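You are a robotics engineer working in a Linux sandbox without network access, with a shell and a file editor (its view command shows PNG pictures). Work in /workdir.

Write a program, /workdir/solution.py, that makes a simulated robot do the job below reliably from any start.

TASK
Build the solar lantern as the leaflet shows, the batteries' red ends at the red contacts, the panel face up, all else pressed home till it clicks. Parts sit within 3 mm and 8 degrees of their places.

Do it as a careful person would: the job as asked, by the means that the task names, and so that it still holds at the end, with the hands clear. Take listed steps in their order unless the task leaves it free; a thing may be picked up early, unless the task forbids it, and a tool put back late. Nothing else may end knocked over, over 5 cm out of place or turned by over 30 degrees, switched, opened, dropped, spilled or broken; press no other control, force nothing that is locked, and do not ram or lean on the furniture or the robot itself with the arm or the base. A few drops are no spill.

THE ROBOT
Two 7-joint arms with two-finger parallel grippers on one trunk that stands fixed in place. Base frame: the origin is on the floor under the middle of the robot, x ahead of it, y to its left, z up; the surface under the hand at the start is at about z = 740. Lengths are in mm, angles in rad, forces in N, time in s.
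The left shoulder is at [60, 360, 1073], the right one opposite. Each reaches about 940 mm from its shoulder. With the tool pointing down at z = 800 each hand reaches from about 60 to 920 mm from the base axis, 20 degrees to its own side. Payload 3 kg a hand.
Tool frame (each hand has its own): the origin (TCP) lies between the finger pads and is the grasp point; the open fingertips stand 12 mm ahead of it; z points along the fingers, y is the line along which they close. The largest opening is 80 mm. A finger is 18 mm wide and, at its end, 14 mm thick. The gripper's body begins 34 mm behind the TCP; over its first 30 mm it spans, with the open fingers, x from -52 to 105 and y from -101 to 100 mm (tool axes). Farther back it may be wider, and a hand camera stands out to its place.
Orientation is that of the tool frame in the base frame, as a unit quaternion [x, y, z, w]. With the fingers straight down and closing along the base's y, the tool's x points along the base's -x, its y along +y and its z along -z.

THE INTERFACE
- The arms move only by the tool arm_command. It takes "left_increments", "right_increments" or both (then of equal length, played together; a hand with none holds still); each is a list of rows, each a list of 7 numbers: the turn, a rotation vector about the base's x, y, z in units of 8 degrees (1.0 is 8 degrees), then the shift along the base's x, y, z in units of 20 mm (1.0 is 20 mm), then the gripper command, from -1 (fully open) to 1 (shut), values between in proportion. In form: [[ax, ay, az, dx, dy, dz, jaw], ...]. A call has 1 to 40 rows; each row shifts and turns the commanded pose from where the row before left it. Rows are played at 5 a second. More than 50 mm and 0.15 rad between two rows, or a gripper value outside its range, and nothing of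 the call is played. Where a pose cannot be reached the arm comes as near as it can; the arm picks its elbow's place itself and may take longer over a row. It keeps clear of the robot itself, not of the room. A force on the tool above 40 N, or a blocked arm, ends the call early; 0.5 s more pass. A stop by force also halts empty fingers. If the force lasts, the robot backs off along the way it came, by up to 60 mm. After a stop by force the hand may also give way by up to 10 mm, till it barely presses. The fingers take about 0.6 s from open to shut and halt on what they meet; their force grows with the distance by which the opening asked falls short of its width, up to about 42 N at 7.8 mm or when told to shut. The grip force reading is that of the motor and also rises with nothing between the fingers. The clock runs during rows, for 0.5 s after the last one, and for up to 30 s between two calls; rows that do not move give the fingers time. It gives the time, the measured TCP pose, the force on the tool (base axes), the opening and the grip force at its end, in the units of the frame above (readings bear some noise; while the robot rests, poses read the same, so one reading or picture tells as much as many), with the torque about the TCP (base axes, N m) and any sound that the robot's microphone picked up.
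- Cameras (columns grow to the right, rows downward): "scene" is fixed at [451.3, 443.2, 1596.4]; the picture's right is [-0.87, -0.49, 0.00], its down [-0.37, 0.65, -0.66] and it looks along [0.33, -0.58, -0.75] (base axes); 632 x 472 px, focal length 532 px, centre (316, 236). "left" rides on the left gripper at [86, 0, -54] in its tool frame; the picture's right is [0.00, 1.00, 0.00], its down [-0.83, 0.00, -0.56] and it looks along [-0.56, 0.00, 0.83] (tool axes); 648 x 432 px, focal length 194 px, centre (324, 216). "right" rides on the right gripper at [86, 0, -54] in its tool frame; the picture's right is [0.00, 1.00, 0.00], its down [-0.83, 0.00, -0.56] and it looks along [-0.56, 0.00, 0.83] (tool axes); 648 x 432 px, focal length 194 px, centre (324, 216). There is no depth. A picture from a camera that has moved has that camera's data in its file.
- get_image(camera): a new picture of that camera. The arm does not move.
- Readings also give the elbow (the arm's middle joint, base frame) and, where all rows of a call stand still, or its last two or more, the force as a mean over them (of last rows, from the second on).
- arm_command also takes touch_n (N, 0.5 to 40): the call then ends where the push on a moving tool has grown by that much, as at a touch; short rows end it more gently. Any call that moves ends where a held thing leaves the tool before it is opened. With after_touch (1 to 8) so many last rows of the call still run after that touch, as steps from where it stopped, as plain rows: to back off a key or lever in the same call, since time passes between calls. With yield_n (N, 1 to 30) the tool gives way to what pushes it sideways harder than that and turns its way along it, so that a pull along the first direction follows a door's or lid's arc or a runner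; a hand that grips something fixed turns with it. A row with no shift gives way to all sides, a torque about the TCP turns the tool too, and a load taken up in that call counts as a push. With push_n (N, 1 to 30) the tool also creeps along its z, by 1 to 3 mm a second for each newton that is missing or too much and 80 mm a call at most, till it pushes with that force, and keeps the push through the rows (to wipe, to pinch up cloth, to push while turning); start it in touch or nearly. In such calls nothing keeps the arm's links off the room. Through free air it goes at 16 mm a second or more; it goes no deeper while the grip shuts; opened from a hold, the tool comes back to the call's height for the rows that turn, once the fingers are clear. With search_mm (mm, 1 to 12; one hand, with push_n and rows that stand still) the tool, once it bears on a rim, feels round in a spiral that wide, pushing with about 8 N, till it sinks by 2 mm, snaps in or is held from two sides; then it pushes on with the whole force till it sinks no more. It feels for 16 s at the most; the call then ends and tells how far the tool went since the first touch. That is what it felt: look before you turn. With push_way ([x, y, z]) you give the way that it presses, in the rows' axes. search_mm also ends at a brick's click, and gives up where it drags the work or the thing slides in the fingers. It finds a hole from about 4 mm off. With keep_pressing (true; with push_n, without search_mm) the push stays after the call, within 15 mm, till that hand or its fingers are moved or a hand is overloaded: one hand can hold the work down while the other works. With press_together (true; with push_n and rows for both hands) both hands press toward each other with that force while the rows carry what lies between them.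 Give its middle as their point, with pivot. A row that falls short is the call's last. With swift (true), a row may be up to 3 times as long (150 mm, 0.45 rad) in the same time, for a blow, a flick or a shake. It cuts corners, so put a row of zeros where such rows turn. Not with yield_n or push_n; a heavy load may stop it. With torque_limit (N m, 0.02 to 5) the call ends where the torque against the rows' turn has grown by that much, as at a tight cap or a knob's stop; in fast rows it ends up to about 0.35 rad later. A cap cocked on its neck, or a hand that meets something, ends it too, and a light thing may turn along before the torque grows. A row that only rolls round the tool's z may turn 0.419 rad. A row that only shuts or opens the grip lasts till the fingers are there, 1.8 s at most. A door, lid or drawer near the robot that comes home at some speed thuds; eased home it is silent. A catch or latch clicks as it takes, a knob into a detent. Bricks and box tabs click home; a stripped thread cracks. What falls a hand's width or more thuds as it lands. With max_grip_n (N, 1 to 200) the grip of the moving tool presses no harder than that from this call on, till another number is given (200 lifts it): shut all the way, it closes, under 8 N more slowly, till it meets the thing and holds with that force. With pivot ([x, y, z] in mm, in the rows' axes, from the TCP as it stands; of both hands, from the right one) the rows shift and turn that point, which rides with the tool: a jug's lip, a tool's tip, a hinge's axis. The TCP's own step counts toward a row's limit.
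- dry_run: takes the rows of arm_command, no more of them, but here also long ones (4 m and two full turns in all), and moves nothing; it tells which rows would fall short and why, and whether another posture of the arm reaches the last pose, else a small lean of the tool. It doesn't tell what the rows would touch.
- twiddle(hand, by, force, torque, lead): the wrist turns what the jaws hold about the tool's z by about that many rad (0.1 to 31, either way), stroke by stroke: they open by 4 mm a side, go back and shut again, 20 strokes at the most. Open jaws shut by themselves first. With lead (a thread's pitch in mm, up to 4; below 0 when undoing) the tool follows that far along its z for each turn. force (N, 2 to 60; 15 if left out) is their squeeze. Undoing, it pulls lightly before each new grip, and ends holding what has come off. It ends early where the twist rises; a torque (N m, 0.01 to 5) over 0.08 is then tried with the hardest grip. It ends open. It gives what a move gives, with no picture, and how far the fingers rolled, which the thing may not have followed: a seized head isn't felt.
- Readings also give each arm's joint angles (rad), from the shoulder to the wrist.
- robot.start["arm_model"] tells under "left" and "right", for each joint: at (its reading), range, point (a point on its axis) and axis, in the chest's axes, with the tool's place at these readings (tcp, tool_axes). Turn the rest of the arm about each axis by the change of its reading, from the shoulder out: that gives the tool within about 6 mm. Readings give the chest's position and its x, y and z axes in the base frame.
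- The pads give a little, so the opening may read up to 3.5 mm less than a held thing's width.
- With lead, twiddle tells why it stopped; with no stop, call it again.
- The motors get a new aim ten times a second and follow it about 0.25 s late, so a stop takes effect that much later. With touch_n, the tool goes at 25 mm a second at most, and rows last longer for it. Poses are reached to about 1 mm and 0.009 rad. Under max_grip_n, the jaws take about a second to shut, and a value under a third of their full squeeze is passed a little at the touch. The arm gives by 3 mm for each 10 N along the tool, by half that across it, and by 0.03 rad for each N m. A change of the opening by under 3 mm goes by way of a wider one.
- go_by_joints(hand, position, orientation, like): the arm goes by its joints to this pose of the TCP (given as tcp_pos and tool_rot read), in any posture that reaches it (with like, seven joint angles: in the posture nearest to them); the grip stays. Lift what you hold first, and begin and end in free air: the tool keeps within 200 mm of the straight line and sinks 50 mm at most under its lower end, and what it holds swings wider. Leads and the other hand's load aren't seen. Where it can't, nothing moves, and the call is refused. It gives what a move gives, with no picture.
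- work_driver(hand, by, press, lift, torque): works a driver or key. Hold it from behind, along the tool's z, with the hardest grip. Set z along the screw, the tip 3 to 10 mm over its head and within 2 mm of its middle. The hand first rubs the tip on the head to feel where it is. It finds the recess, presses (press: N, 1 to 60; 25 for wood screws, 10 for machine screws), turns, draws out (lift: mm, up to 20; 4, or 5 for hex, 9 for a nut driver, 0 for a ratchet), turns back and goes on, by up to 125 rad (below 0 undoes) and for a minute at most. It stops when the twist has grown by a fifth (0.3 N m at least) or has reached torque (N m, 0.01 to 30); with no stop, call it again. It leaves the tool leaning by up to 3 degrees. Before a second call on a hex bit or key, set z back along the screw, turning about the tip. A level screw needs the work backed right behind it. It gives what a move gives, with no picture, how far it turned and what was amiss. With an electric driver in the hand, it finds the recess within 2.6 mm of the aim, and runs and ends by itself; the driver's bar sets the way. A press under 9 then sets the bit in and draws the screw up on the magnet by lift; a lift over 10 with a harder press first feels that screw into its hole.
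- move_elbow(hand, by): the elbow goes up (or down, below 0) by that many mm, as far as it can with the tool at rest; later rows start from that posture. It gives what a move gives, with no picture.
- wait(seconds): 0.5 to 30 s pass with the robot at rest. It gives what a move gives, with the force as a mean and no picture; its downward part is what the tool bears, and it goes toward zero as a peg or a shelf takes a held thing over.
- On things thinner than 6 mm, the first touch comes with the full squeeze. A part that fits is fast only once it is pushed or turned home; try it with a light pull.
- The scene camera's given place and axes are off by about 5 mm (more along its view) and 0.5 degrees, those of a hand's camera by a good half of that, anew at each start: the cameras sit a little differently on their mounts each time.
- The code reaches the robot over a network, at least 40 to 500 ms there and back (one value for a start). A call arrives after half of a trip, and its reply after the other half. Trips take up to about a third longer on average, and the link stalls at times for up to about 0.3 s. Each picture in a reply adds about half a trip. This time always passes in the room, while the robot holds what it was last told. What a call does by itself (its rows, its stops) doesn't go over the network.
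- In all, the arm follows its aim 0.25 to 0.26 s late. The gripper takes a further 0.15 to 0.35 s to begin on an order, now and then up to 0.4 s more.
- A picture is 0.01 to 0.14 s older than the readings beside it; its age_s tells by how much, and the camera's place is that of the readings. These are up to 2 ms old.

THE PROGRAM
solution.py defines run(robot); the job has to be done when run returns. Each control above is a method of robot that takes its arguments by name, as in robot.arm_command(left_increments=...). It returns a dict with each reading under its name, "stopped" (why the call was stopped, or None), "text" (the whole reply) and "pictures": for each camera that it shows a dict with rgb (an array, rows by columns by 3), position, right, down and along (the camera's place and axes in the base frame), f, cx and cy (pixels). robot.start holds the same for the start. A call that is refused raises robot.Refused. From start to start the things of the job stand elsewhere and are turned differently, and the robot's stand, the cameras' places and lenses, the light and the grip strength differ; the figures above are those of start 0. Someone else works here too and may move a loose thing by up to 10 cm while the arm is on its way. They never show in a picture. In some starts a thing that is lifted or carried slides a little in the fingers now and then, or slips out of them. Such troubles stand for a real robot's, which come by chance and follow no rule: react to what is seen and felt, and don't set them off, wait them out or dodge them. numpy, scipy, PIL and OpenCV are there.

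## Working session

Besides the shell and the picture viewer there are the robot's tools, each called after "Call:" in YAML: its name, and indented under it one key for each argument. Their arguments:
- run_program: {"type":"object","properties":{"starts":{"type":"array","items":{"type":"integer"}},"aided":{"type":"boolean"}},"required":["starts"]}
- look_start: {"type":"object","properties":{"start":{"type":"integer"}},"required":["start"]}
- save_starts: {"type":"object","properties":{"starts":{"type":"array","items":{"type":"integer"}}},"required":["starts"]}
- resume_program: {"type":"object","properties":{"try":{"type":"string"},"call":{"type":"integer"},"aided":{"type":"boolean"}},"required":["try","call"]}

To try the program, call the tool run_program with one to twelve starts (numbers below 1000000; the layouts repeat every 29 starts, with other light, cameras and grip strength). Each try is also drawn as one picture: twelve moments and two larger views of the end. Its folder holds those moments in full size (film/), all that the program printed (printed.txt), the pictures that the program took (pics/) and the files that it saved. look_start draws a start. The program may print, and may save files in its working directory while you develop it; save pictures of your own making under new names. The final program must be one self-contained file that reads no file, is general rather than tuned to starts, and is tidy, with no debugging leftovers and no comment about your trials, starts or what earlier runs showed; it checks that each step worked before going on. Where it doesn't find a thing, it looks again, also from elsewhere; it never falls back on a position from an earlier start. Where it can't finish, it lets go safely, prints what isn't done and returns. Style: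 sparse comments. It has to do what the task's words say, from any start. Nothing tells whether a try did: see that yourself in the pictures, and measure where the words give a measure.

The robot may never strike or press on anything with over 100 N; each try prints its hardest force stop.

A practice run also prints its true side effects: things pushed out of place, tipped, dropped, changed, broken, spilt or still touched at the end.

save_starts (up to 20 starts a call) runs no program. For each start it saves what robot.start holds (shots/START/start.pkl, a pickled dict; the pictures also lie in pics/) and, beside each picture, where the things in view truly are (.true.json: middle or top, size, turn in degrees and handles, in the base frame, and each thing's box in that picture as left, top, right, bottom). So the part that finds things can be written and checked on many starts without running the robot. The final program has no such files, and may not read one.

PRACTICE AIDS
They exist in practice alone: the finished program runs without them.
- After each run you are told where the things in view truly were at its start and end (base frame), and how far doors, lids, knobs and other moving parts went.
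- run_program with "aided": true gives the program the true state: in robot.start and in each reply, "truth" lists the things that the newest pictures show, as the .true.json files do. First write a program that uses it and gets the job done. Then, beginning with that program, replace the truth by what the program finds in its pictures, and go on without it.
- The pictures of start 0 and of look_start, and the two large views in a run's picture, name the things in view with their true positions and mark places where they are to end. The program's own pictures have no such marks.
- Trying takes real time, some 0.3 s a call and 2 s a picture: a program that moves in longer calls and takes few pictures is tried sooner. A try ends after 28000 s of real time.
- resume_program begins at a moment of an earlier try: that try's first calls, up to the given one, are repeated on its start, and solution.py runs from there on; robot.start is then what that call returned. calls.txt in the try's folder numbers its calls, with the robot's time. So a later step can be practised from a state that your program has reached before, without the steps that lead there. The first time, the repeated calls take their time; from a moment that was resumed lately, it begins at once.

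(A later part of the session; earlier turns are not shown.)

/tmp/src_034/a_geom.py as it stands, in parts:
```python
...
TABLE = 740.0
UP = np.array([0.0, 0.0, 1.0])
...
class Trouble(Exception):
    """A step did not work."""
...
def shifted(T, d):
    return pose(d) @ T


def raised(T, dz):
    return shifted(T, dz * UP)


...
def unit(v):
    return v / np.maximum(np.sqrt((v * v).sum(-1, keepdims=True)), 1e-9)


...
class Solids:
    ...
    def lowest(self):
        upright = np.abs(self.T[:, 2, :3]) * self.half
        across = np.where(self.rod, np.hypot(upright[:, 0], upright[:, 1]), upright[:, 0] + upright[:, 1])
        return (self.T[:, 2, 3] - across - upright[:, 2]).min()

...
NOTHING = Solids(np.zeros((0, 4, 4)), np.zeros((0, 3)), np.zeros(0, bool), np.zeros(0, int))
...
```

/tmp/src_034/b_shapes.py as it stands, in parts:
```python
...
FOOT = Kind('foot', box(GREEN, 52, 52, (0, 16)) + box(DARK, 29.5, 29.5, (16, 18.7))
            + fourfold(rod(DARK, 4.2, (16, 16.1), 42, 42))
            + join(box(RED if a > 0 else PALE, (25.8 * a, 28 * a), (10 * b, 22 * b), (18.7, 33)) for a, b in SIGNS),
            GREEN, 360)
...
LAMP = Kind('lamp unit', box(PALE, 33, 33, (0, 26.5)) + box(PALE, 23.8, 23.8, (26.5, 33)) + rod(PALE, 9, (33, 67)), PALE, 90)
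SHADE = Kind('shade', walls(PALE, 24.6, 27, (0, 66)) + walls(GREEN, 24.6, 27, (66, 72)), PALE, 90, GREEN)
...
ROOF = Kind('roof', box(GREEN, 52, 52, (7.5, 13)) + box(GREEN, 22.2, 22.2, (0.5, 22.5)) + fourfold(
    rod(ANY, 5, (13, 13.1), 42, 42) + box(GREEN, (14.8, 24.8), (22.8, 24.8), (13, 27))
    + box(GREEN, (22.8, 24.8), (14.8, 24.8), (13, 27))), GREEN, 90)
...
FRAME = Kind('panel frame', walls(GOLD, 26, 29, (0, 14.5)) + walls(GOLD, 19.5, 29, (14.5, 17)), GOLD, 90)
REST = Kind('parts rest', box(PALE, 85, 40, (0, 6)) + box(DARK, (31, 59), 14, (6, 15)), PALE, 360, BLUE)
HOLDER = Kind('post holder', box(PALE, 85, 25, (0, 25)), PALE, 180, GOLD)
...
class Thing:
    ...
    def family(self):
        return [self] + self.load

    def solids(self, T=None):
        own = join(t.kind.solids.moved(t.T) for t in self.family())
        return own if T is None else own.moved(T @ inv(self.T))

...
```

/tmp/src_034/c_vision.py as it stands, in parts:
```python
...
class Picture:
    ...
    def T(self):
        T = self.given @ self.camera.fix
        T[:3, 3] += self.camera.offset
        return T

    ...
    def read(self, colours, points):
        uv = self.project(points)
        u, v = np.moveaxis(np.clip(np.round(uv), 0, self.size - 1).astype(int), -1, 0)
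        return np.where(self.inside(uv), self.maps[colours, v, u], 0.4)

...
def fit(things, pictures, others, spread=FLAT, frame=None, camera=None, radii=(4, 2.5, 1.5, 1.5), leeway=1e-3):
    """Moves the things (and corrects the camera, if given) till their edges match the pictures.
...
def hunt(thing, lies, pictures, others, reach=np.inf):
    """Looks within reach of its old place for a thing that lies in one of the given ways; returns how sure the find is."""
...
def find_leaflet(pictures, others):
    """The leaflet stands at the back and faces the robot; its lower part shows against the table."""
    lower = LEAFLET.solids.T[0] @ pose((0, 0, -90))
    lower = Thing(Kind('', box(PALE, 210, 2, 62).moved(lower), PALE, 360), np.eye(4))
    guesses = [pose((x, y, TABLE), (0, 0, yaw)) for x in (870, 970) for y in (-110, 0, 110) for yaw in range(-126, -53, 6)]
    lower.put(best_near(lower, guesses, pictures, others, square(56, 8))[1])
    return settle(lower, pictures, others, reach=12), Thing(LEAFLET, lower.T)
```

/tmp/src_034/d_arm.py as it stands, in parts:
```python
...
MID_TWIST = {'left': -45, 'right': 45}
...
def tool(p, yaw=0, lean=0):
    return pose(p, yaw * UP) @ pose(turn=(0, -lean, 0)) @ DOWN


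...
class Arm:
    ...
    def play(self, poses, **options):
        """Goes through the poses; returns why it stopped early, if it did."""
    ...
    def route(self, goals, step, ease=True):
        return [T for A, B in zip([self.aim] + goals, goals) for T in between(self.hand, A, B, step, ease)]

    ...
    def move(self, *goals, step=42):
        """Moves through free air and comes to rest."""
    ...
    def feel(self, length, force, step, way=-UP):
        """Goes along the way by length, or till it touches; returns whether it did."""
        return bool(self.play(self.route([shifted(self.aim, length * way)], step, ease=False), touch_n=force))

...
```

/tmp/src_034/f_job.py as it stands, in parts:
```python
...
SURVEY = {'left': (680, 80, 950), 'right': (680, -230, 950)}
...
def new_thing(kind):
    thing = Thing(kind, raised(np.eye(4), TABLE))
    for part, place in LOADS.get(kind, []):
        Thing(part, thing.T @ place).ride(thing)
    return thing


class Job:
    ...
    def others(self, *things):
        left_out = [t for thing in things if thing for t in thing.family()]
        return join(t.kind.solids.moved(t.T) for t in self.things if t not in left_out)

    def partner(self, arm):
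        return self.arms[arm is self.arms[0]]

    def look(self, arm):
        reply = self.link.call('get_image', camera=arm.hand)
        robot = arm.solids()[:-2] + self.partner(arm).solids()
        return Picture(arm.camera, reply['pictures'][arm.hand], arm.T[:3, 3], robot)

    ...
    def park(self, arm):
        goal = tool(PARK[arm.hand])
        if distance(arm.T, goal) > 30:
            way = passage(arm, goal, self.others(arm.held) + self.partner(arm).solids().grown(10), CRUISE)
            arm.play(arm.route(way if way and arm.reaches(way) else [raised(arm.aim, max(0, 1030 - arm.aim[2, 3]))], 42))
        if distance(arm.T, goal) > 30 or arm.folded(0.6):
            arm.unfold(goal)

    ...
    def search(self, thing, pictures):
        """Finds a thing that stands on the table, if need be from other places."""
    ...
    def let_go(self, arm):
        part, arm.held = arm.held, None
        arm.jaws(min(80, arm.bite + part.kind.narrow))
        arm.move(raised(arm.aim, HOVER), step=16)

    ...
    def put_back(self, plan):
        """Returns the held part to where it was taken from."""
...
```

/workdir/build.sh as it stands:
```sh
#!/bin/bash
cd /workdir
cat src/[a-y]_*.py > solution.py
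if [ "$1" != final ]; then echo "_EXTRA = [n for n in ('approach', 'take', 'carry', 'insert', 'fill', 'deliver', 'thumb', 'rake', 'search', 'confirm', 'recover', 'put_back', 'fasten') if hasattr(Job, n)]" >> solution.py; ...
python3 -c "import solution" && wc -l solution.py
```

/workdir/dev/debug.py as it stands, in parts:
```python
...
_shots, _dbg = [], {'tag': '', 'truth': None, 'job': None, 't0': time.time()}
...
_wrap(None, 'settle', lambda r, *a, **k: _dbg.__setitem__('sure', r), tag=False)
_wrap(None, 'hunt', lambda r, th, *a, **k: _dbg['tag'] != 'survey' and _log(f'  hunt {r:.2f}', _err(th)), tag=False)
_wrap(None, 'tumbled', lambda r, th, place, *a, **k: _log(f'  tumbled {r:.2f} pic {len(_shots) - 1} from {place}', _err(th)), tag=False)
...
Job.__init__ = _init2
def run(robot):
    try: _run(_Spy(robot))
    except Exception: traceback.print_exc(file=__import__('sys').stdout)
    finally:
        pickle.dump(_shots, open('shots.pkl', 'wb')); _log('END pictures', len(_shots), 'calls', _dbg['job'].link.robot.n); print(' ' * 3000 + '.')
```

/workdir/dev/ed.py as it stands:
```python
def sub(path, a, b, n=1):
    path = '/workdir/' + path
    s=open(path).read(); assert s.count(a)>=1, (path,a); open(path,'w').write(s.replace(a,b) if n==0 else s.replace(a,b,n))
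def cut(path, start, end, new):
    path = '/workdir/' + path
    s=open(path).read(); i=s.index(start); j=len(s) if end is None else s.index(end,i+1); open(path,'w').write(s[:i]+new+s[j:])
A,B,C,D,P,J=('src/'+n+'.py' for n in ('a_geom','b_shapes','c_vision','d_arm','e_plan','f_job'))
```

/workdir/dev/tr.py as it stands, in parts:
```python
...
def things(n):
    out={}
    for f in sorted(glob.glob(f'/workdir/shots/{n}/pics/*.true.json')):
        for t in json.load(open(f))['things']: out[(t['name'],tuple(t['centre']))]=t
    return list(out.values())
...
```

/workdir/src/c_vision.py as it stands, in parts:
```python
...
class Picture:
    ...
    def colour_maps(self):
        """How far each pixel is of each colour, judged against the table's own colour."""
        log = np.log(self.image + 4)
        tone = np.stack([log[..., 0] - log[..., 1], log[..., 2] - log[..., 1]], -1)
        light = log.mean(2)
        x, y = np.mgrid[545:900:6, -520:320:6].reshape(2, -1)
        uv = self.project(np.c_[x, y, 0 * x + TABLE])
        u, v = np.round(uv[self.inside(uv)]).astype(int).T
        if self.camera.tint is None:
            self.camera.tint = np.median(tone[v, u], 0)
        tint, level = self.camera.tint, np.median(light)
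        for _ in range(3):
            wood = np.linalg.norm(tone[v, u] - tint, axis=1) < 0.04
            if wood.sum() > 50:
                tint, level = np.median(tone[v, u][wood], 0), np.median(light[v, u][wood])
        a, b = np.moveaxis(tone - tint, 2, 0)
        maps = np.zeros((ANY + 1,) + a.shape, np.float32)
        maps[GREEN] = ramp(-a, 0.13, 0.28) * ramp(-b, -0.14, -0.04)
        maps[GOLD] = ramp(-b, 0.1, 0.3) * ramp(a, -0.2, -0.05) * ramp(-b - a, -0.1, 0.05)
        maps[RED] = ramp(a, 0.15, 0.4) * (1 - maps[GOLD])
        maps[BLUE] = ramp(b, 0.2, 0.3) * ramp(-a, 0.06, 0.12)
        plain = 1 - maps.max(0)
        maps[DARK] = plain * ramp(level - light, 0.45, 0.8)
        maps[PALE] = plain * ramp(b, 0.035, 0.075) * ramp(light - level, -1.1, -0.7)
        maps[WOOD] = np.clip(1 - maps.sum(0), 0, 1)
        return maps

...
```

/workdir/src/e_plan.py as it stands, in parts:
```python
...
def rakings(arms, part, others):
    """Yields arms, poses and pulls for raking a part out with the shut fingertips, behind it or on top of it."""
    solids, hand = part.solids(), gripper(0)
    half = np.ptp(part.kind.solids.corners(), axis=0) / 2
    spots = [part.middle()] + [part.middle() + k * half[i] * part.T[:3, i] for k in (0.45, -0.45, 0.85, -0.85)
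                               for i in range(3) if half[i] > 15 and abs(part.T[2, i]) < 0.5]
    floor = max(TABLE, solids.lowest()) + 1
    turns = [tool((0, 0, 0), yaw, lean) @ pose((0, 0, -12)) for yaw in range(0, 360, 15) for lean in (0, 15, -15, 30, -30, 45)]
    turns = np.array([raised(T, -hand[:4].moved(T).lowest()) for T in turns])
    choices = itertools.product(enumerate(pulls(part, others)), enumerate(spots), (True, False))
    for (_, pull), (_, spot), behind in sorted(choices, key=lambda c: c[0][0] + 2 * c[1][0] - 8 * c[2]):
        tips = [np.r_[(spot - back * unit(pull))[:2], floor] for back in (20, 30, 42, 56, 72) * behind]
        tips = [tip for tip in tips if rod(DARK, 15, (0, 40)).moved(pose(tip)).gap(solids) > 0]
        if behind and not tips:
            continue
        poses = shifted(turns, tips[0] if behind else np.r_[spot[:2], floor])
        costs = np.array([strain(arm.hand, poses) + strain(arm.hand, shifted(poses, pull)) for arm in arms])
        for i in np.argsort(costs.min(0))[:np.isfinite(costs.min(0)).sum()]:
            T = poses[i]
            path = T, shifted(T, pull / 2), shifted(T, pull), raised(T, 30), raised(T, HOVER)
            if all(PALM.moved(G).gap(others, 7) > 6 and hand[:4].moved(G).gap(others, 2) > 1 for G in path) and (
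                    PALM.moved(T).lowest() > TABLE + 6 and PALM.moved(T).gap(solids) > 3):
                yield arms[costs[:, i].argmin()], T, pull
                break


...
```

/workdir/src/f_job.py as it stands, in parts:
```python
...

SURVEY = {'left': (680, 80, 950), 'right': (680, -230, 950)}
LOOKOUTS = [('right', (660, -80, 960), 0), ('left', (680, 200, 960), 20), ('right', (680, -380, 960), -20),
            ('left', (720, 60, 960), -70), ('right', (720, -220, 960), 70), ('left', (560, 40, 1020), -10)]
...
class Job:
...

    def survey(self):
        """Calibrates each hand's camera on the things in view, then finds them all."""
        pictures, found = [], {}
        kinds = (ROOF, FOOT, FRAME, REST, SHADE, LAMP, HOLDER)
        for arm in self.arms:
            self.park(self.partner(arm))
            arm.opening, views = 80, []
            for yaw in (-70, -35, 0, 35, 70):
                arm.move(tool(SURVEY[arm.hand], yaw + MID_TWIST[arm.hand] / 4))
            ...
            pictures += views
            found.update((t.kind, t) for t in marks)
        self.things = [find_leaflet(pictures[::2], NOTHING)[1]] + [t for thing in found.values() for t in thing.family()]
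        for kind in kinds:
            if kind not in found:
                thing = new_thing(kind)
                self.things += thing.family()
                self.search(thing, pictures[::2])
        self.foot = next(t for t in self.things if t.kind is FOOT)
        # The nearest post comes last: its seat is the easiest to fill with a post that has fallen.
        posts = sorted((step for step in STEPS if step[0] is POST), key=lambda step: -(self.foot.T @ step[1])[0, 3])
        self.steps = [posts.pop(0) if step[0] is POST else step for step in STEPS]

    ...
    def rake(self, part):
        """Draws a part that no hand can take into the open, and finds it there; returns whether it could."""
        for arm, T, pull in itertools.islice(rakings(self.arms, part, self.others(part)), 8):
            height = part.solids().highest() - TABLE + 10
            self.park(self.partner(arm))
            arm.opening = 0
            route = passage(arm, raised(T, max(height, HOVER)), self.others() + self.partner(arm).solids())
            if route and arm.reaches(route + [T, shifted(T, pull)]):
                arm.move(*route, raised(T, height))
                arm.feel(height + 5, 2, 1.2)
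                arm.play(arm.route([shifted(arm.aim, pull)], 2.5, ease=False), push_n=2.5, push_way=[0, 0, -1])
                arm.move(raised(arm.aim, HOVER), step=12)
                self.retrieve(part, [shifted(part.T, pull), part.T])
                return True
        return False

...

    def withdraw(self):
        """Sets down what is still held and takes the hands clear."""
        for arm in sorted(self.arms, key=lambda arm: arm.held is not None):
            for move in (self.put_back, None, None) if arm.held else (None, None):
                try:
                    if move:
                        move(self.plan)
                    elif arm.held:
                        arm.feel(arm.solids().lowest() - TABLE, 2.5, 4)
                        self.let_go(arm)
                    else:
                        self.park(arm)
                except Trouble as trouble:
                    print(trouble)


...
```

```bash
cd /workdir && cat > /tmp/e1.py <<'EOF'
exec(open('/workdir/dev/ed.py').read())
cut(J, "    def survey(self):", "        self.foot = next(", '''    def calibrate(self, arm):
        """Corrects a hand's camera by the things that it sees from several sides; returns those things and the pictures."""
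        self.park(self.partner(arm))
        arm.opening = 80
        for place in SURVEY[arm.hand]:
            views = []
            for yaw in (-70, -35, 0, 35, 70):
                arm.move(tool(place, yaw + MID_TWIST[arm.hand] / 4))
                views.append(self.look(arm))
            views = [views[i] for i in (2, 1, 3, 0, 4)]
            self.things = [find_leaflet(views[:1], NOTHING)[1]]
            for thing in map(new_thing, STANDING):
                if hunt(thing, [thing.T], views[:1], self.others()) > 0.6:
                    self.things += thing.family()
            marks = [t for t in self.things[1:] if not t.carrier and np.linalg.norm(t.T[:3, 3] - views[0].eye) < 420]
            if len(marks) >= 2:
                for n in range(2, 6):
                    fit(marks, views[:n], self.others(*marks), camera=arm.camera)
                return marks, views
        raise Trouble(f'too little in view of the {arm.hand} camera')

    def survey(self):
        """Finds all things on the table."""
        pictures, found = [], {}
        for arm in self.arms:
            marks, views = self.calibrate(arm)
            pictures += views
            found.update((t.kind, t) for t in marks)
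        self.things = [find_leaflet(pictures[::2], NOTHING)[1]] + [t for thing in found.values() for t in thing.family()]
        for thing in [new_thing(kind) for kind in STANDING if kind not in found]:
            self.things += thing.family()
            self.search(thing, pictures[::2])
''')
sub(J, "SURVEY = {'left': (680, 80, 950), 'right': (680, -230, 950)}\n",
 "STANDING = (ROOF, FOOT, FRAME, REST, SHADE, LAMP, HOLDER)\n"
 "SURVEY = {'left': [(680, 80, 950), (660, -40, 970), (640, 170, 970)],\n"
 "          'right': [(680, -230, 950), (660, -100, 970), (640, -330, 970)]}\n")
sub(P, '"""Yields arms, poses and pulls for raking a part out with the shut fingertips, behind it or on top of it."""',
       '"""Yields arms, poses and pulls for raking a part out with the shut fingertips, and whether from behind or on top."""')
sub(P, "yield arms[costs[:, i].argmin()], T, pull\n", "yield arms[costs[:, i].argmin()], T, pull, behind\n")
sub(J, "for arm, T, pull in itertools.islice(", "for arm, T, pull, behind in itertools.islice(")
sub(J, """                arm.play(arm.route([shifted(arm.aim, pull)], 2.5, ease=False), push_n=2.5, push_way=[0, 0, -1])
""", """                if behind:
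                    arm.move(raised(arm.aim, 1), step=1)
                    arm.feel(np.linalg.norm(pull), 8, 3, unit(pull))
                else:
                    arm.play(arm.route([shifted(arm.aim, pull)], 2.5, ease=False), push_n=2.5, push_way=[0, 0, -1])
""")
sub(J, """        for _ in range(3):
            if abs(arm.T[2, 3] - pick[2, 3]) < 0.7:
""", """        for _ in range(5):
            if abs(arm.T[2, 3] - pick[2, 3]) < 0.7 and arm.solids().lowest() > TABLE + 0.65:
""")
cut(J, "    def withdraw(self):", "def run(robot):", '''    def set_down(self, arm):
        """Puts the held part back, or else straight down."""
        try:
            self.put_back(self.plan)
        except Trouble:
            if arm.held:
                arm.feel(arm.solids().lowest() - TABLE, 2.5, 4)
                self.let_go(arm)

    def withdraw(self):
        """Lets go of what is still held and takes the hands clear."""
        for arm in sorted(self.arms, key=lambda arm: arm.held is not None):
            try:
                if arm.held:
                    self.set_down(arm)
                self.park(arm)
            except Trouble as trouble:
                print(f'Not done: clearing the {arm.hand} hand ({trouble})')


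''')
EOF
python3 /tmp/e1.py && cat >> dev/debug.py <<'EOF'
_mv, _fl, _aims = Arm.move, Arm.feel, []
def _mv2(arm, *goals, **k):
    _mv(arm, *goals, **k)
    _aims.append(('move', _dbg['tag'], arm.hand, arm.held and arm.held.kind.name, goals[-1], arm.T, arm.aim, arm.doubt, k.get('step', 42)))
def _fl2(arm, length, force, step, way=-UP):
    a = arm.aim; r = _fl(arm, length, force, step, way)
    _aims.append(('touch' if r else 'feel', _dbg['tag'], arm.hand, arm.held and arm.held.kind.name, shifted(a, length * way), arm.T, arm.aim, arm.doubt, step)); return r
Arm.move, Arm.feel = _mv2, _fl2
_run3 = run
def run(robot):
    try: _run3(robot)
    finally: pickle.dump(_aims, open('aims.pkl', 'wb'))
EOF
sed -i "s/'approach', 'take'/'calibrate', 'approach', 'take'/" build.sh; sed -i "s/_dbg\['tag'\] != 'survey' and/_dbg['tag'] not in ('survey', 'calibrate') and/" dev/debug.py; ./build.sh
```

```text
1863 solution.py
```

Call:
run_program:
  starts: [40,41,42,43,44,45,46,47,48,49,50,51]

```text
start 40: the program ran to its end; ended at 760 s after 379 calls; force stops 0; side effects: none; picture: runs/036_start40/film.png
truly, at the start (base frame, mm): lantern foot middle [726.0, -60.0, 756.0], turned -75.0 degrees; lantern solar panel middle [626.0, 70.0, 756.0], turned -91.0 degrees; red-ended battery middle [627.0, 174.0, 753.0], turned -1.0 degrees; red-ended battery middle [626.0, 129.0, 753.0], turned -1.0 degrees; lamp unit middle [787.0, 64.0, 774.0], turned -94.0 degrees; opal shade middle [885.0, 108.0, 776.0], turned -87.0 degrees; corner post middle [808.0, -227.0, 804.0], turned -73.0 degrees; corner post middle [820.0, -266.0, 804.0], turned -73.0 degrees; corner post middle [831.0, -304.0, 804.0], turned -73.0 degrees; corner post middle [843.0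, -342.0, 804.0], turned -73.0 degrees; lantern roof middle [662.0, -195.0, 754.0], turned -92.0 degrees; panel frame middle [698.0, -313.0, 748.0], turned -74.0 degrees; parts rest middle [626.0, 114.0, 747.0], turned -91.0 degrees; post holder middle [826.0, -285.0, 752.0], turned -73.0 degrees
truly, at the end (base frame, mm): lantern foot middle [726.0, -57.0, 756.0], turned -76.0 degrees; lantern solar panel middle [726.0, -57.0, 872.0], turned -75.0 degrees; lamp unit middle [726.0, -57.0, 790.0], turned -75.0 degrees; opal shade middle [726.0, -57.0, 818.0], turned -76.0 degrees; corner post middle [777.0, -87.0, 803.0], turned -45.0 degrees; corner post middle [756.0, -6.0, 803.0], turned -45.0 degrees; corner post middle [696.0, -108.0, 803.0], turned -45.0 degrees; corner post middle [675.0, -27.0, 803.0], turned -60.0 degrees; lantern roof middle [726.0, -57.0, 861.0], turned -76.0 degrees; panel frame middle [726.0, -57.0, 869.0], turned -76.0 degrees
                                                                                                                                                                                                                                                                                                                                                                                                                                                                                                                                                                                                                                                                                                                                                                                                                                                                                                                                                                                                                                                                                                                                                                                                                                                                                                                                                                                                                                                                            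                                                                                                                                                                                                                                                                                                                                                                                                                                                                                                                                                                                                                                                                                                                                                                                                                                                                                                                                                                                                                                                                                                                      .

start 41: the program ran to its end; ended at 617 s after 363 calls; force stops 0; side effects: none; picture: runs/036_start41/film.png
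truly, at the start (base frame, mm): lantern foot middle [706.0, -108.0, 756.0], turned -110.0 degrees; lantern solar panel middle [597.0, 84.0, 756.0], turned -99.0 degrees; red-ended battery middle [613.0, 187.0, 753.0], turned -9.0 degrees; red-ended battery middle [606.0, 142.0, 753.0], turned -9.0 degrees; lamp unit middle [840.0, 65.0, 774.0], turned -70.0 degrees; opal shade middle [874.0, 209.0, 776.0], turned -97.0 degrees; corner post middle [855.0, -264.0, 804.0], turned -119.0 degrees; corner post middle [836.0, -299.0, 804.0], turned -119.0 degrees; corner post middle [816.0, -334.0, 804.0], turned -119.0 degrees; corner post middle [797.0, -369.0, 804.0], turned -119.0 degrees; lantern roof middle [666.0, -276.0, 754.0], turned -99.0 degrees; panel frame middle [704.0, -435.0, 748.0], turned -65.0 degrees; parts rest middle [604.0, 128.0, 747.0], turned -99.0 degrees
truly, at the end (base frame, mm): lantern foot middle [706.0, -108.0, 756.0], turned -110.0 degrees; lantern solar panel middle [707.0, -108.0, 872.0], turned -109.0 degrees; lamp unit middle [706.0, -108.0, 790.0], turned -110.0 degrees; opal shade middle [706.0, -108.0, 818.0], turned -110.0 degrees; corner post middle [653.0, -133.0, 803.0], turned -110.0 degrees; corner post middle [681.0, -54.0, 803.0], turned -140.0 degrees; corner post middle [732.0, -162.0, 803.0], turned -95.0 degrees; corner post middle [760.0, -83.0, 803.0], turned -110.0 degrees; lantern roof middle [706.0, -108.0, 861.0], turned -110.0 degrees; panel frame middle [706.0, -108.0, 869.0], turned -20.0 degrees; parts rest middle [604.0, 128.0, 747.0], turned -99.0 degrees
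                                                                                                                                                                                                                                                                                                                                                                                                                                                                                                                                                                                                                                                                                                                                                                                                                                                                                                                                                                                                                                                                                                                                                                                                                                                                                                                                                                                                                                                                                                                                                                                                                                                                                                                                                                                                                                                                                                                                                                                                                                                                                                                                                                                                                                                                                                                                                                                                                                                                                                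                                                                                                  .

start 42: the program ran to its end; ended at 630 s after 361 calls; force stops 0; side effects: none; picture: runs/036_start42/film.png
truly, at the start (base frame, mm): lantern foot middle [703.0, -82.0, 756.0], turned -104.0 degrees; lantern solar panel middle [613.0, 80.0, 756.0], turned -93.0 degrees; red-ended battery middle [619.0, 184.0, 753.0], turned -3.0 degrees; red-ended battery middle [616.0, 139.0, 753.0], turned -3.0 degrees; lamp unit middle [844.0, 42.0, 774.0], turned -92.0 degrees; opal shade middle [791.0, 210.0, 776.0], turned -72.0 degrees; corner post middle [794.0, -200.0, 804.0], turned -96.0 degrees; corner post middle [790.0, -240.0, 804.0], turned -96.0 degrees; corner post middle [786.0, -280.0, 804.0], turned -96.0 degrees; corner post middle [782.0, -320.0, 804.0], turned -96.0 degrees; lantern roof middle [649.0, -232.0, 754.0], turned -84.0 degrees; panel frame middle [600.0, -337.0, 748.0], turned -91.0 degrees; post holder middle [788.0, -260.0, 752.0], turned -96.0 degrees; parts rest middle [616.0, 124.0, 747.0], turned -93.0 degrees
truly, at the end (base frame, mm): lantern foot middle [703.0, -84.0, 756.0], turned -104.0 degrees; lantern solar panel middle [703.0, -83.0, 872.0], turned -104.0 degrees; lamp unit middle [703.0, -84.0, 790.0], turned -104.0 degrees; opal shade middle [703.0, -84.0, 818.0], turned -104.0 degrees; corner post middle [754.0, -53.0, 803.0], turned -105.0 degrees; corner post middle [734.0, -135.0, 803.0], turned -89.0 degrees; corner post middle [672.0, -33.0, 803.0], turned -75.0 degrees; corner post middle [652.0, -114.0, 803.0], turned -74.0 degrees; lantern roof middle [703.0, -84.0, 861.0], turned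 -105.0 degrees; panel frame middle [703.0, -84.0, 869.0], turned -105.0 degrees; parts rest middle [615.0, 121.0, 747.0], turned -93.0 degrees
                                                                                                                                                                                                                                                                                                                                                                                                                                                                                                                                                                                                                                                                                                                                                                                                                                                                                                                                                                                                                                                                                                                                                                                                                                                                                                                                                                                                                                                                                                                                                                                                                                                                                                                                                                                                                                                                                                                                                                                                                                                                                                                                                                                                                                                                                                                                                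                                                                                                                                                                                                                                                  .

start 43: the program ran to its end; ended at 701 s after 387 calls; force stops 0; side effects: none; picture: runs/036_start43/film.png
truly, at the start (base frame, mm): lantern foot middle [759.0, -88.0, 756.0], turned -60.0 degrees; lantern solar panel middle [690.0, 92.0, 756.0], turned -80.0 degrees; red-ended battery middle [673.0, 194.0, 753.0], turned 10.0 degrees; red-ended battery middle [681.0, 150.0, 753.0], turned 10.0 degrees; lamp unit middle [792.0, 75.0, 774.0], turned -91.0 degrees; opal shade middle [889.0, 82.0, 776.0], turned -58.0 degrees; corner post middle [822.0, -212.0, 804.0], turned -93.0 degrees; corner post middle [820.0, -252.0, 804.0], turned -93.0 degrees; corner post middle [818.0, -292.0, 804.0], turned -93.0 degrees; corner post middle [816.0, -332.0, 804.0], turned -93.0 degrees; lantern roof middle [653.0, -264.0, 754.0], turned -62.0 degrees; panel frame middle [714.0, -385.0, 748.0], turned -87.0 degrees; parts rest middle [683.0, 135.0, 747.0], turned -80.0 degrees; post holder middle [819.0, -272.0, 752.0], turned -93.0 degrees
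truly, at the end (base frame, mm): lantern foot middle [759.0, -87.0, 756.0], turned -59.0 degrees; lantern solar panel middle [759.0, -87.0, 872.0], turned -59.0 degrees; lamp unit middle [759.0, -87.0, 790.0], turned -59.0 degrees; opal shade middle [759.0, -87.0, 818.0], turned -59.0 degrees; corner post middle [816.0, -102.0, 803.0], turned -44.0 degrees; corner post middle [701.0, -72.0, 803.0], turned -75.0 degrees; corner post middle [744.0, -144.0, 803.0], turned -104.0 degrees; corner post middle [773.0, -29.0, 803.0], turned -90.0 degrees; lantern roof middle [759.0, -87.0, 861.0], turned -59.0 degrees; panel frame middle [759.0, -87.0, 869.0], turned -59.0 degrees
                                                                                                                                                                                                                                                                                                                                                                                                                                                                                                                                                                                                                                                                                                                                                                                                                                                                                                                                                                                                                                                                                                                                                                                                                                                                                                                                                                                                                                                                                                                                                                                                                                                                                                                                                                                   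                                                                                                                                                                                                                                                                                                                                                                                                                                                                                                                                                                                                                                                                                                                                                                                                               .

start 44: the program ran to its end; ended at 603 s after 365 calls; force stops 0; side effects: none; picture: runs/036_start44/film.png
truly, at the start (base frame, mm): lantern foot middle [744.0, -66.0, 756.0], turned -86.0 degrees; lantern solar panel middle [627.0, 32.0, 756.0], turned -88.0 degrees; red-ended battery middle [623.0, 136.0, 753.0], turned 2.0 degrees; red-ended battery middle [625.0, 91.0, 753.0], turned 2.0 degrees; lamp unit middle [804.0, 51.0, 774.0], turned -90.0 degrees; opal shade middle [827.0, 181.0, 776.0], turned -124.0 degrees; corner post middle [840.0, -177.0, 804.0], turned -104.0 degrees; corner post middle [830.0, -216.0, 804.0], turned -104.0 degrees; corner post middle [820.0, -255.0, 804.0], turned -104.0 degrees; corner post middle [810.0, -294.0, 804.0], turned -104.0 degrees; lantern roof middle [645.0, -209.0, 754.0], turned -91.0 degrees; panel frame middle [637.0, -378.0, 748.0], turned -115.0 degrees; parts rest middle [625.0, 76.0, 747.0], turned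 -88.0 degrees
truly, at the end (base frame, mm): lantern foot middle [744.0, -66.0, 756.0], turned -86.0 degrees; lantern solar panel middle [744.0, -66.0, 872.0], turned -86.0 degrees; lamp unit middle [744.0, -66.0, 790.0], turned -85.0 degrees; opal shade middle [744.0, -66.0, 818.0], turned -85.0 degrees; corner post middle [699.0, -27.0, 803.0], turned -116.0 degrees; corner post middle [706.0, -111.0, 803.0], turned -101.0 degrees; corner post middle [783.0, -21.0, 803.0], turned -86.0 degrees; corner post middle [789.0, -105.0, 803.0], turned -117.0 degrees; lantern roof middle [744.0, -66.0, 861.0], turned -86.0 degrees; panel frame middle [744.0, -66.0, 869.0], turned -86.0 degrees
                                                                                                                                                                                                                                                                                                                                                                                                                                                                                                                                                                                                                                                                                                                                                                                                                                                                                                                                                                                                                                                                                                                                                                                                                                                                                                                                                                                                                                                                                                                                                                                                                                                                                                                                                                  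                                                                                                                                                                                                                                                                                                                                                                                                                                                                                                                                                                                                                                                                                                                                                                                                                                .

start 45: the program ran to its end; ended at 809 s after 368 calls; force stops 0; side effects: none; picture: runs/036_start45/film.png
truly, at the start (base frame, mm): lantern foot middle [741.0, -109.0, 756.0], turned -82.0 degrees; lantern solar panel middle [690.0, 124.0, 756.0], turned -55.0 degrees; red-ended battery middle [630.0, 210.0, 753.0], turned 35.0 degrees; red-ended battery middle [656.0, 173.0, 753.0], turned 35.0 degrees; lamp unit middle [799.0, 64.0, 774.0], turned -82.0 degrees; opal shade middle [833.0, 226.0, 776.0], turned -117.0 degrees; corner post middle [843.0, -177.0, 804.0], turned -85.0 degrees; corner post middle [847.0, -217.0, 804.0], turned -85.0 degrees; corner post middle [850.0, -257.0, 804.0], turned -85.0 degrees; corner post middle [853.0, -297.0, 804.0], turned -85.0 degrees; lantern roof middle [736.0, -268.0, 754.0], turned -103.0 degrees; panel frame middle [804.0, -447.0, 748.0], turned -67.0 degrees; parts rest middle [665.0, 160.0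, 747.0], turned -55.0 degrees; post holder middle [848.0, -237.0, 752.0], turned -85.0 degrees
truly, at the end (base frame, mm): lantern foot middle [741.0, -108.0, 756.0], turned -81.0 degrees; lantern solar panel middle [741.0, -108.0, 872.0], turned -81.0 degrees; lamp unit middle [741.0, -108.0, 790.0], turned -81.0 degrees; opal shade middle [741.0, -108.0, 818.0], turned -81.0 degrees; corner post middle [693.0, -74.0, 803.0], turned -96.0 degrees; corner post middle [706.0, -157.0, 803.0], turned -66.0 degrees; corner post middle [776.0, -60.0, 803.0], turned -66.0 degrees; corner post middle [789.0, -143.0, 803.0], turned -126.0 degrees; lantern roof middle [741.0, -108.0, 861.0], turned -81.0 degrees; panel frame middle [741.0, -108.0, 869.0], turned -81.0 degrees; parts rest middle [664.0, 161.0, 747.0], turned -55.0 degrees
                                                                                                                                                                                                                                                                                                                                                                                                                                                                                                                                                                                                                                                                                                                                                                                                                                                                                                                                                                                                                                                                                                                                                                                                                                                                                                                                                                                                                                                                                                                                                                                                              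                                                                                                                                                                                                                                                                                                                                                                                                                                                                                                                                                                                                                                                                                                                                                                                                                                                                                                                                                                                    .

start 46: the program ran to its end; ended at 1305 s after 678 calls; force stops 0; side effects: sl panel on the floor; picture: runs/036_start46/film.png
truly, at the start (base frame, mm): lantern foot middle [772.0, -75.0, 756.0], turned -73.0 degrees; lantern solar panel middle [629.0, -27.0, 756.0], turned -98.0 degrees; red-ended battery middle [644.0, 76.0, 753.0], turned -8.0 degrees; red-ended battery middle [637.0, 31.0, 753.0], turned -8.0 degrees; lamp unit middle [756.0, 42.0, 774.0], turned -95.0 degrees; opal shade middle [684.0, 158.0, 776.0], turned -93.0 degrees; corner post middle [848.0, -196.0, 804.0], turned -106.0 degrees; corner post middle [837.0, -234.0, 804.0], turned -106.0 degrees; corner post middle [826.0, -273.0, 804.0], turned -106.0 degrees; corner post middle [815.0, -311.0, 804.0], turned -106.0 degrees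; lantern roof middle [675.0, -219.0, 754.0], turned -88.0 degrees; panel frame middle [688.0, -336.0, 748.0], turned -112.0 degrees; parts rest middle [635.0, 16.0, 747.0], turned -98.0 degrees; post holder middle [832.0, -254.0, 752.0], turned -106.0 degrees
truly, at the end (base frame, mm): lantern foot middle [771.0, -75.0, 756.0], turned -72.0 degrees; lantern solar panel middle [315.0, -317.0, 1.0], turned -2.0 degrees; lamp unit middle [771.0, -75.0, 790.0], turned -72.0 degrees; opal shade middle [771.0, -75.0, 818.0], turned -72.0 degrees; corner post middle [718.0, -48.0, 803.0], turned -106.0 degrees; corner post middle [744.0, -128.0, 803.0], turned -86.0 degrees; corner post middle [798.0, -22.0, 803.0], turned -102.0 degrees; corner post middle [824.0, -102.0, 803.0], turned -117.0 degrees; lantern roof middle [771.0, -75.0, 861.0], turned -72.0 degrees; panel frame middle [688.0, -336.0, 748.0], turned -112.0 degrees
                                                                                                                                                                                                                                                                                                                                                                                                                                                                                                                                                                                                                                                                                                                                                                                                                                                                                                                                                                                                                                                                                                                                                                                                                                                                                                                                                                                                                                                                                                            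                                                                                                                                                                                                                                                                                                                                                                                                                                                                                                                                                                                                                                                                                                                                                                                                                                                                                                                                                                                                                                                                                      .

start 47: the program ran to its end; ended at 611 s after 324 calls; force stops 0; side effects: none; picture: runs/036_start47/film.png
truly, at the start (base frame, mm): lantern foot middle [708.0, -76.0, 756.0], turned -64.0 degrees; lantern solar panel middle [601.0, 92.0, 756.0], turned -106.0 degrees; red-ended battery middle [630.0, 192.0, 753.0], turned -16.0 degrees; red-ended battery middle [617.0, 148.0, 753.0], turned -16.0 degrees; lamp unit middle [768.0, 118.0, 774.0], turned -110.0 degrees; opal shade middle [859.0, 226.0, 776.0], turned -81.0 degrees; corner post middle [845.0, -213.0, 804.0], turned -91.0 degrees; corner post middle [844.0, -253.0, 804.0], turned -91.0 degrees; corner post middle [844.0, -293.0, 804.0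], turned -91.0 degrees; corner post middle [843.0, -333.0, 804.0], turned -91.0 degrees; lantern roof middle [704.0, -282.0, 754.0], turned -115.0 degrees; panel frame middle [707.0, -428.0, 748.0], turned -114.0 degrees; parts rest middle [613.0, 134.0, 747.0], turned -106.0 degrees
truly, at the end (base frame, mm): lantern foot middle [707.0, -75.0, 756.0], turned -64.0 degrees; lantern solar panel middle [600.0, 91.0, 756.0], turned -106.0 degrees; lamp unit middle [707.0, -75.0, 790.0], turned -154.0 degrees; opal shade middle [919.0, 208.0, 776.0], turned -82.0 degrees; corner post middle [845.0, -213.0, 804.0], turned -91.0 degrees; corner post middle [844.0, -253.0, 804.0], turned -91.0 degrees; corner post middle [844.0, -293.0, 804.0], turned -91.0 degrees; corner post middle [843.0, -333.0, 804.0], turned -91.0 degrees; lantern roof middle [704.0, -282.0, 754.0], turned -115.0 degrees; panel frame middle [707.0, -428.0, 748.0], turned -114.0 degrees; parts rest middle [612.0, 133.0, 747.0], turned -106.0 degrees
                                                                                                                                                                                                                                                                                                                                                                                                                                                                                                                                                                                                                                                                                                                                                                                                                                                                                                                                                                                                                                                                                                                                                                                                                                                                                                                                                                                                               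                                                                                                                                                                                                                                                                                                                                                                                                                                                                                                                                                                                                                                                                                                                                                                                                                                                                                                                                                                                                                                                                                                                                                                                   .

start 48: the program ran to its end; ended at 1304 s after 609 calls; force stops 0; side effects: none; picture: runs/036_start48/film.png
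truly, at the start (base frame, mm): lantern foot middle [774.0, -89.0, 756.0], turned -86.0 degrees; lantern solar panel middle [603.0, -34.0, 756.0], turned -100.0 degrees; red-ended battery middle [621.0, 68.0, 753.0], turned -10.0 degrees; red-ended battery middle [613.0, 24.0, 753.0], turned -10.0 degrees; lamp unit middle [815.0, 96.0, 774.0], turned -76.0 degrees; opal shade middle [693.0, 175.0, 776.0], turned -89.0 degrees; corner post middle [859.0, -235.0, 804.0], turned -100.0 degrees; corner post middle [852.0, -274.0, 804.0], turned -100.0 degrees; corner post middle [845.0, -313.0, 804.0], turned -100.0 degrees; corner post middle [838.0, -353.0, 804.0], turned -100.0 degrees; lantern roof middle [729.0, -288.0, 754.0], turned -77.0 degrees; panel frame middle [734.0, -426.0, 748.0], turned -124.0 degrees; parts rest middle [610.0, 9.0, 747.0], turned -100.0 degrees
truly, at the end (base frame, mm): lantern foot middle [774.0, -89.0, 756.0], turned -86.0 degrees; lantern solar panel middle [773.0, -89.0, 872.0], turned -86.0 degrees; lamp unit middle [774.0, -89.0, 790.0], turned -86.0 degrees; opal shade middle [774.0, -89.0, 818.0], turned -86.0 degrees; corner post middle [729.0, -50.0, 803.0], turned -101.0 degrees; corner post middle [735.0, -134.0, 803.0], turned -85.0 degrees; corner post middle [813.0, -44.0, 803.0], turned -101.0 degrees; corner post middle [819.0, -128.0, 803.0], turned -116.0 degrees; lantern roof middle [774.0, -89.0, 861.0], turned -86.0 degrees; panel frame middle [774.0, -89.0, 869.0], turned -86.0 degrees
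                                                                                                                                                                                                                                                                                                                                                                                                                                                                                                                                                                                                                                                                                                                                                                                                                                                                                                                                                                                                                                                                                                                                                                                                                                                                                                                                                                                                                                                                                                                                                                                                                                                                                                                                                                                                                                                                                                                                                                                                                                                                                                                                                                                                                                                                                                                                                                                                                                                                                                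                                                                                                  .

start 49: the program ran to its end; ended at 621 s after 360 calls; force stops 0; side effects: none; picture: runs/036_start49/film.png
truly, at the start (base frame, mm): lantern foot middle [775.0, -73.0, 756.0], turned -90.0 degrees; lantern solar panel middle [632.0, 41.0, 756.0], turned -95.0 degrees; red-ended battery middle [641.0, 145.0, 753.0], turned -5.0 degrees; red-ended battery middle [637.0, 100.0, 753.0], turned -5.0 degrees; lamp unit middle [800.0, 43.0, 774.0], turned -87.0 degrees; opal shade middle [815.0, 169.0, 776.0], turned -114.0 degrees; corner post middle [859.0, -264.0, 804.0], turned -121.0 degrees; corner post middle [839.0, -298.0, 804.0], turned -121.0 degrees; corner post middle [818.0, -332.0, 804.0], turned -121.0 degrees; corner post middle [798.0, -367.0, 804.0], turned -121.0 degrees; lantern roof middle [670.0, -288.0, 754.0], turned -95.0 degrees; panel frame middle [686.0, -408.0, 748.0], turned -98.0 degrees; parts rest middle [636.0, 85.0, 747.0], turned -95.0 degrees; leaflet middle [1023.0, 18.0, 873.0], turned -85.0 degrees
truly, at the end (base frame, mm): lantern foot middle [777.0, -73.0, 756.0], turned -89.0 degrees; lantern solar panel middle [777.0, -73.0, 872.0], turned -89.0 degrees; lamp unit middle [777.0, -73.0, 790.0], turned -88.0 degrees; opal shade middle [777.0, -73.0, 818.0], turned -88.0 degrees; corner post middle [734.0, -31.0, 803.0], turned -134.0 degrees; corner post middle [735.0, -115.0, 803.0], turned -104.0 degrees; corner post middle [818.0, -30.0, 803.0], turned -104.0 degrees; corner post middle [819.0, -114.0, 803.0], turned -119.0 degrees; lantern roof middle [777.0, -73.0, 861.0], turned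 -88.0 degrees; panel frame middle [777.0, -73.0, 869.0], turned -88.0 degrees
                                                                                                                                                                                                                                                                                                                                                                                                                                                                                                                                                                                                                                                                                                                                                                                                                                                                                                                                                                                                                                                                                                                                                                                                                                                                                                                                                                                                                                                                                                                                                                                                                                                                                                                                                                                                                                                                                                                                                                                                                                                                                                                                                                                                                                                                                                                                                                                                                 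                                                                                                                                                                                 .

start 50: the program ran to its end; ended at 706 s after 386 calls; force stops 0; side effects: none; picture: runs/036_start50/film.png
truly, at the start (base frame, mm): lantern foot middle [715.0, -88.0, 756.0], turned -84.0 degrees; lantern solar panel middle [691.0, 46.0, 756.0], turned -66.0 degrees; red-ended battery middle [648.0, 141.0, 753.0], turned 24.0 degrees; red-ended battery middle [667.0, 99.0, 753.0], turned 24.0 degrees; lamp unit middle [852.0, -25.0, 774.0], turned -77.0 degrees; opal shade middle [895.0, 87.0, 776.0], turned -67.0 degrees; corner post middle [824.0, -258.0, 804.0], turned -95.0 degrees; corner post middle [820.0, -298.0, 804.0], turned -95.0 degrees; corner post middle [817.0, -338.0, 804.0], turned -95.0 degrees; corner post middle [814.0, -378.0, 804.0], turned -95.0 degrees; lantern roof middle [672.0, -223.0, 754.0], turned -82.0 degrees; panel frame middle [632.0, -366.0, 748.0], turned -89.0 degrees; parts rest middle [673.0, 86.0, 747.0], turned -66.0 degrees
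truly, at the end (base frame, mm): lantern foot middle [716.0, -88.0, 756.0], turned -84.0 degrees; lantern solar panel middle [716.0, -88.0, 872.0], turned -84.0 degrees; lamp unit middle [716.0, -88.0, 790.0], turned -84.0 degrees; opal shade middle [716.0, -88.0, 818.0], turned -84.0 degrees; corner post middle [670.0, -51.0, 803.0], turned -84.0 degrees; corner post middle [679.0, -134.0, 803.0], turned -84.0 degrees; corner post middle [753.0, -42.0, 803.0], turned -99.0 degrees; corner post middle [762.0, -125.0, 803.0], turned -84.0 degrees; lantern roof middle [716.0, -88.0, 861.0], turned -84.0 degrees; panel frame middle [716.0, -88.0, 869.0], turned -84.0 degrees
                                                                                                                                                                                                                                                                                                                                                                                                                                                                                                                                                                                                                                                                                                                                                                                                                                                                                                                                                                                                                                                                                                                                                                                                                                                                                                                                                                                                                                                                                                                                                                                                                                                                                                                                                                                    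                                                                                                                                                                                                                                                                                                                                                                                                                                                                                                                                                                                                                                                                                                                                                                                                              .

start 51: the program ran to its end; ended at 561 s after 357 calls; force stops 0; side effects: none; picture: runs/036_start51/film.png
truly, at the start (base frame, mm): lantern foot middle [744.0, -78.0, 756.0], turned -110.0 degrees; lantern solar panel middle [649.0, 105.0, 756.0], turned -92.0 degrees; red-ended battery middle [652.0, 209.0, 753.0], turned -2.0 degrees; red-ended battery middle [651.0, 164.0, 753.0], turned -2.0 degrees; lamp unit middle [757.0, 94.0, 774.0], turned -118.0 degrees; opal shade middle [787.0, 189.0, 776.0], turned -98.0 degrees; corner post middle [840.0, -289.0, 804.0], turned -104.0 degrees; corner post middle [830.0, -328.0, 804.0], turned -104.0 degrees; corner post middle [821.0, -367.0, 804.0], turned -104.0 degrees; corner post middle [811.0, -406.0, 804.0], turned -104.0 degrees; lantern roof middle [650.0, -281.0, 754.0], turned -96.0 degrees; panel frame middle [730.0, -396.0, 748.0], turned -87.0 degrees; parts rest middle [651.0, 149.0, 747.0], turned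 -92.0 degrees; leaflet middle [983.0, -22.0, 873.0], turned -83.0 degrees
truly, at the end (base frame, mm): lantern foot middle [745.0, -77.0, 756.0], turned -110.0 degrees; lantern solar panel middle [745.0, -77.0, 872.0], turned -110.0 degrees; lamp unit middle [745.0, -77.0, 790.0], turned 160.0 degrees; opal shade middle [745.0, -77.0, 818.0], turned -110.0 degrees; corner post middle [691.0, -102.0, 803.0], turned -80.0 degrees; corner post middle [720.0, -23.0, 803.0], turned -95.0 degrees; corner post middle [770.0, -131.0, 803.0], turned -95.0 degrees; corner post middle [799.0, -52.0, 803.0], turned -95.0 degrees; lantern roof middle [745.0, -77.0, 861.0], turned -110.0 degrees; panel frame middle [745.0, -77.0, 869.0], turned -20.0 degrees; parts rest middle [651.0, 147.0, 747.0], turned -92.0 degrees
                                                                                                                                                                                                                                                                                                                                                                                                                                                                                                                                                                                                                                                                                                                                                                                                                                                                                                                                                                                                                                                                                                                                                                                                                                                                                                                                                                                                                                                                                                                                                                                                                                      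                                                                                                                                                                                                                                                                                                                                                                                                                                                                                                                                                                                                                                                                                                                                                                                                                                                                                                                                                            .
```

```bash
cd /workdir && N=2200 python3 dev/sm.py 036
```

```text
036_start40  |BAr tP* U |BAl tP* U |LAl t*P |SHl t C(T,0.86,2.3) [shade] tt* |POr tPPt*P |POr t*P |POr t*P |POr t*P |ROr t C(T,0.78,2.4) [roof ] t10* |PVr t C(T,0.47,2.6) |FRr t3p C(T,0.81,2.5) [panel] tt* [lamp ] t* U END 760|959
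036_start41  |BAr tP* |BAr tP* |LAl t*P |SHl t C(T,0.75,2.7) [shade] t* |POr tP* |POr tP* |POr t*P |POr tP* |ROr t C(T,0.92,2.0) [roof ] t* |PVr t C(T,0.61,2.6) |FRr tpt C(T,0.90,1.9) [panel] t3* [lamp ] t* END 617|835
036_start42  |BAr tPP* |BAl tP* |LAl t*P |SHl tt C(T,0.79,2.7) [shade] tt* U |POr tP* |POr tP* |POr t*P |POr t*P |ROr t C(T,0.91,2.3) [roof ] tt* |PVr t C(T,0.52,1.7) |FRr t C(T,0.92,1.7) [panel] t3* END 630|820
036_start43  |BAr tP* |BAl tP* |LAl t*P U |SHl t C(T,0.72,2.0) [shade] tt* |POr tP* |POr tP* |POr tP* |POr t*P |ROr t C(T,0.96,2.0) [roof ] t9*pp [lamp ] t* [roof ] t10 [shade] t* U |PVr t C(T,0.52,2.4) |FRr t3 C(T,0.91,1.5) [panel] t* END 701|860
036_start44  |BAr tP* |BAr tP* U |LAl tP* |SHl h(shade a 0.82) |SHl t C(T,0.86,2.3) [shade] tt* |POr t*P |POr t*P |POr tP* |POr t*P |ROr t C(T,0.87,1.5) [roof ] t7* |PVr t C(T,0.56,3.5) |FRr t3p C(T,0.93,1.6) [panel] t* [lamp ] t* END 603|793
036_start45  |BAr tP* U |BAr tP* |LAl tP* |SHl tt C(T,0.74,2.1) [shade] tt* U |POr tP* |POr t*P |POr tPPtP* |POr t*P |ROr t C(T,0.84,1.3) [roof ] t11* |PVr t C(T,0.47,1.2) |FRr t C(T,0.92,1.9) [panel] t* END 809|943
036_start46  |SHlR t |BAr tP* |BAr tPPtPPtPPtPtPtPP C(T,0.68,4.8) U [batte] t16* |LAr tP* |SHl t C(T,0.65,2.2) [shade] tt* |POr tPP* |POr t*P |POr tPPpt*P [lamp ] t10 [shade] tt* |POr slid(2,18,1°) tP* |ROr t C(T,0.91,2.1) [roof ] t9*pp [lamp ] t* [roof ] t10 [shade] t* |PVr {DROP #455T} !carry the solar panel slipped out! {#456TT} U tu0.31 h(solar p 0.00) U tu0.41 h(solar p 0.00) tu0.20 h(solar p 0.00) U tu0.25 h(solar p 0.00) tu0.43 h(solar p 0.00) tu0.58 h(solar p 0.00) FOUND(176.7) NOPLAN RAKED False h(solar p 0.00) h(solar p 0.00) !approach no way to bring the solar panel to its pl! NOPLAN RAKED False h(solar p 0.00) h(solar p 0.00) !approach no way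 to bring the solar panel to its pl! NOPLAN RAKED False h(solar p 0.00) h(solar p 0.00) !approach no way to bring the solar panel to its pl! NOPLAN RAKED False h(solar p 0.00) h(solar p 0.00) !approach no way to bring the solar panel to its pl! !fill no way to bring the solar panel to its place! Not done: solar panel, panel frame (no way to bring the solar panel to its place) END 1305|1578
036_start47  |BAr tP* U |BAl tP* |LAl tP* |SHl h(shade a 0.00) tu0.33 h(shade a 0.00) tu0.36 h(shade a 0.00) U tu0.44 h(shade a 0.39) tu0.37 h(shade a 0.00) tu0.39 h(shade a 0.35) !retrieve cannot find the shade! U NOPLAN RAKED False !approach no way to bring the shade to its place! NOPLAN RAKED False !approach no way to bring the shade to its place! NOPLAN RAKED False !approach no way to bring the shade to its place! NOPLAN RAKED False !approach no way to bring the shade to its place! !fill no way to bring the shade to its place! Not done: shade, post, post, post, post, roof, solar panel, panel frame (no way to bring the shade to its place) END 611|762
036_start48  |BAr tPP C(T,0.86,4.7) [batte] [batte] [batte] Not done: a click is missing after the battery |BAr tP* U |LAl h(post h 0.55) tP* |SHr h(shade a 0.81) |SHr tt C(T,0.71,2.3) [shade] tt* |POr t*P |POr t*P |POr tP* |POr tP* |ROr t C(T,0.89,1.6) [roof ] t7* |PVr tt {#340p} C(T,0.55,1.7) [batte] [lamp ] t* |FRr t {#379pp} C(T,0.92,1.5) [panel] t** [batte] [lamp ] t10 [panel] t10 [roof ] t10 [shade] t10 [lamp ] t10 [post ] t10 [post ] t10 [post ] t10 [post ] t10 [panel] t14 [batte] [lamp ] t14 [panel] t14 [roof ] t14 [shade] t4*p [lamp ] tt* END 1304|1477
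036_start49  |BAr tP* |BAr tP* |LAl tP* |SHl t C(T,0.81,2.2) [shade] t4* |POr tP* |POr t*P |POr t*P |POr tP* |ROr t C(T,0.88,2.5) [roof ] t10* |PVr s0.55 tt C(T,0.65,3.7) |FRr t C(T,0.92,2.2) [panel] tt* END 621|808
036_start50  |BAr tP* |BAr tP* U |LAr tP* |SHl t4 C(F,0.85,7.9) !deliver the shade is not seen in its seat! tu0.81 h(shade a 0.00) FOUND(0.1) [shade] tt* |POr t*P |POr tP* |POr tP* |POr tP* |ROr t C(T,0.88,1.5) [roof ] t3* |PVl t C(T,0.62,1.2) |FRr t C(T,0.88,1.4) [panel] t* END 706|940
036_start51  |BAr tP* |BAl tP* |LAl tP* |SHl t C(T,0.73,2.5) [shade] t6* |POr t*P |POr t*P |POr tP* |POr t*P |ROr t C(T,0.89,1.8) [roof ] t3* |PVr t C(T,0.70,1.6) |FRr t C(T,0.92,1.9) [panel] tt* END 561|767
```

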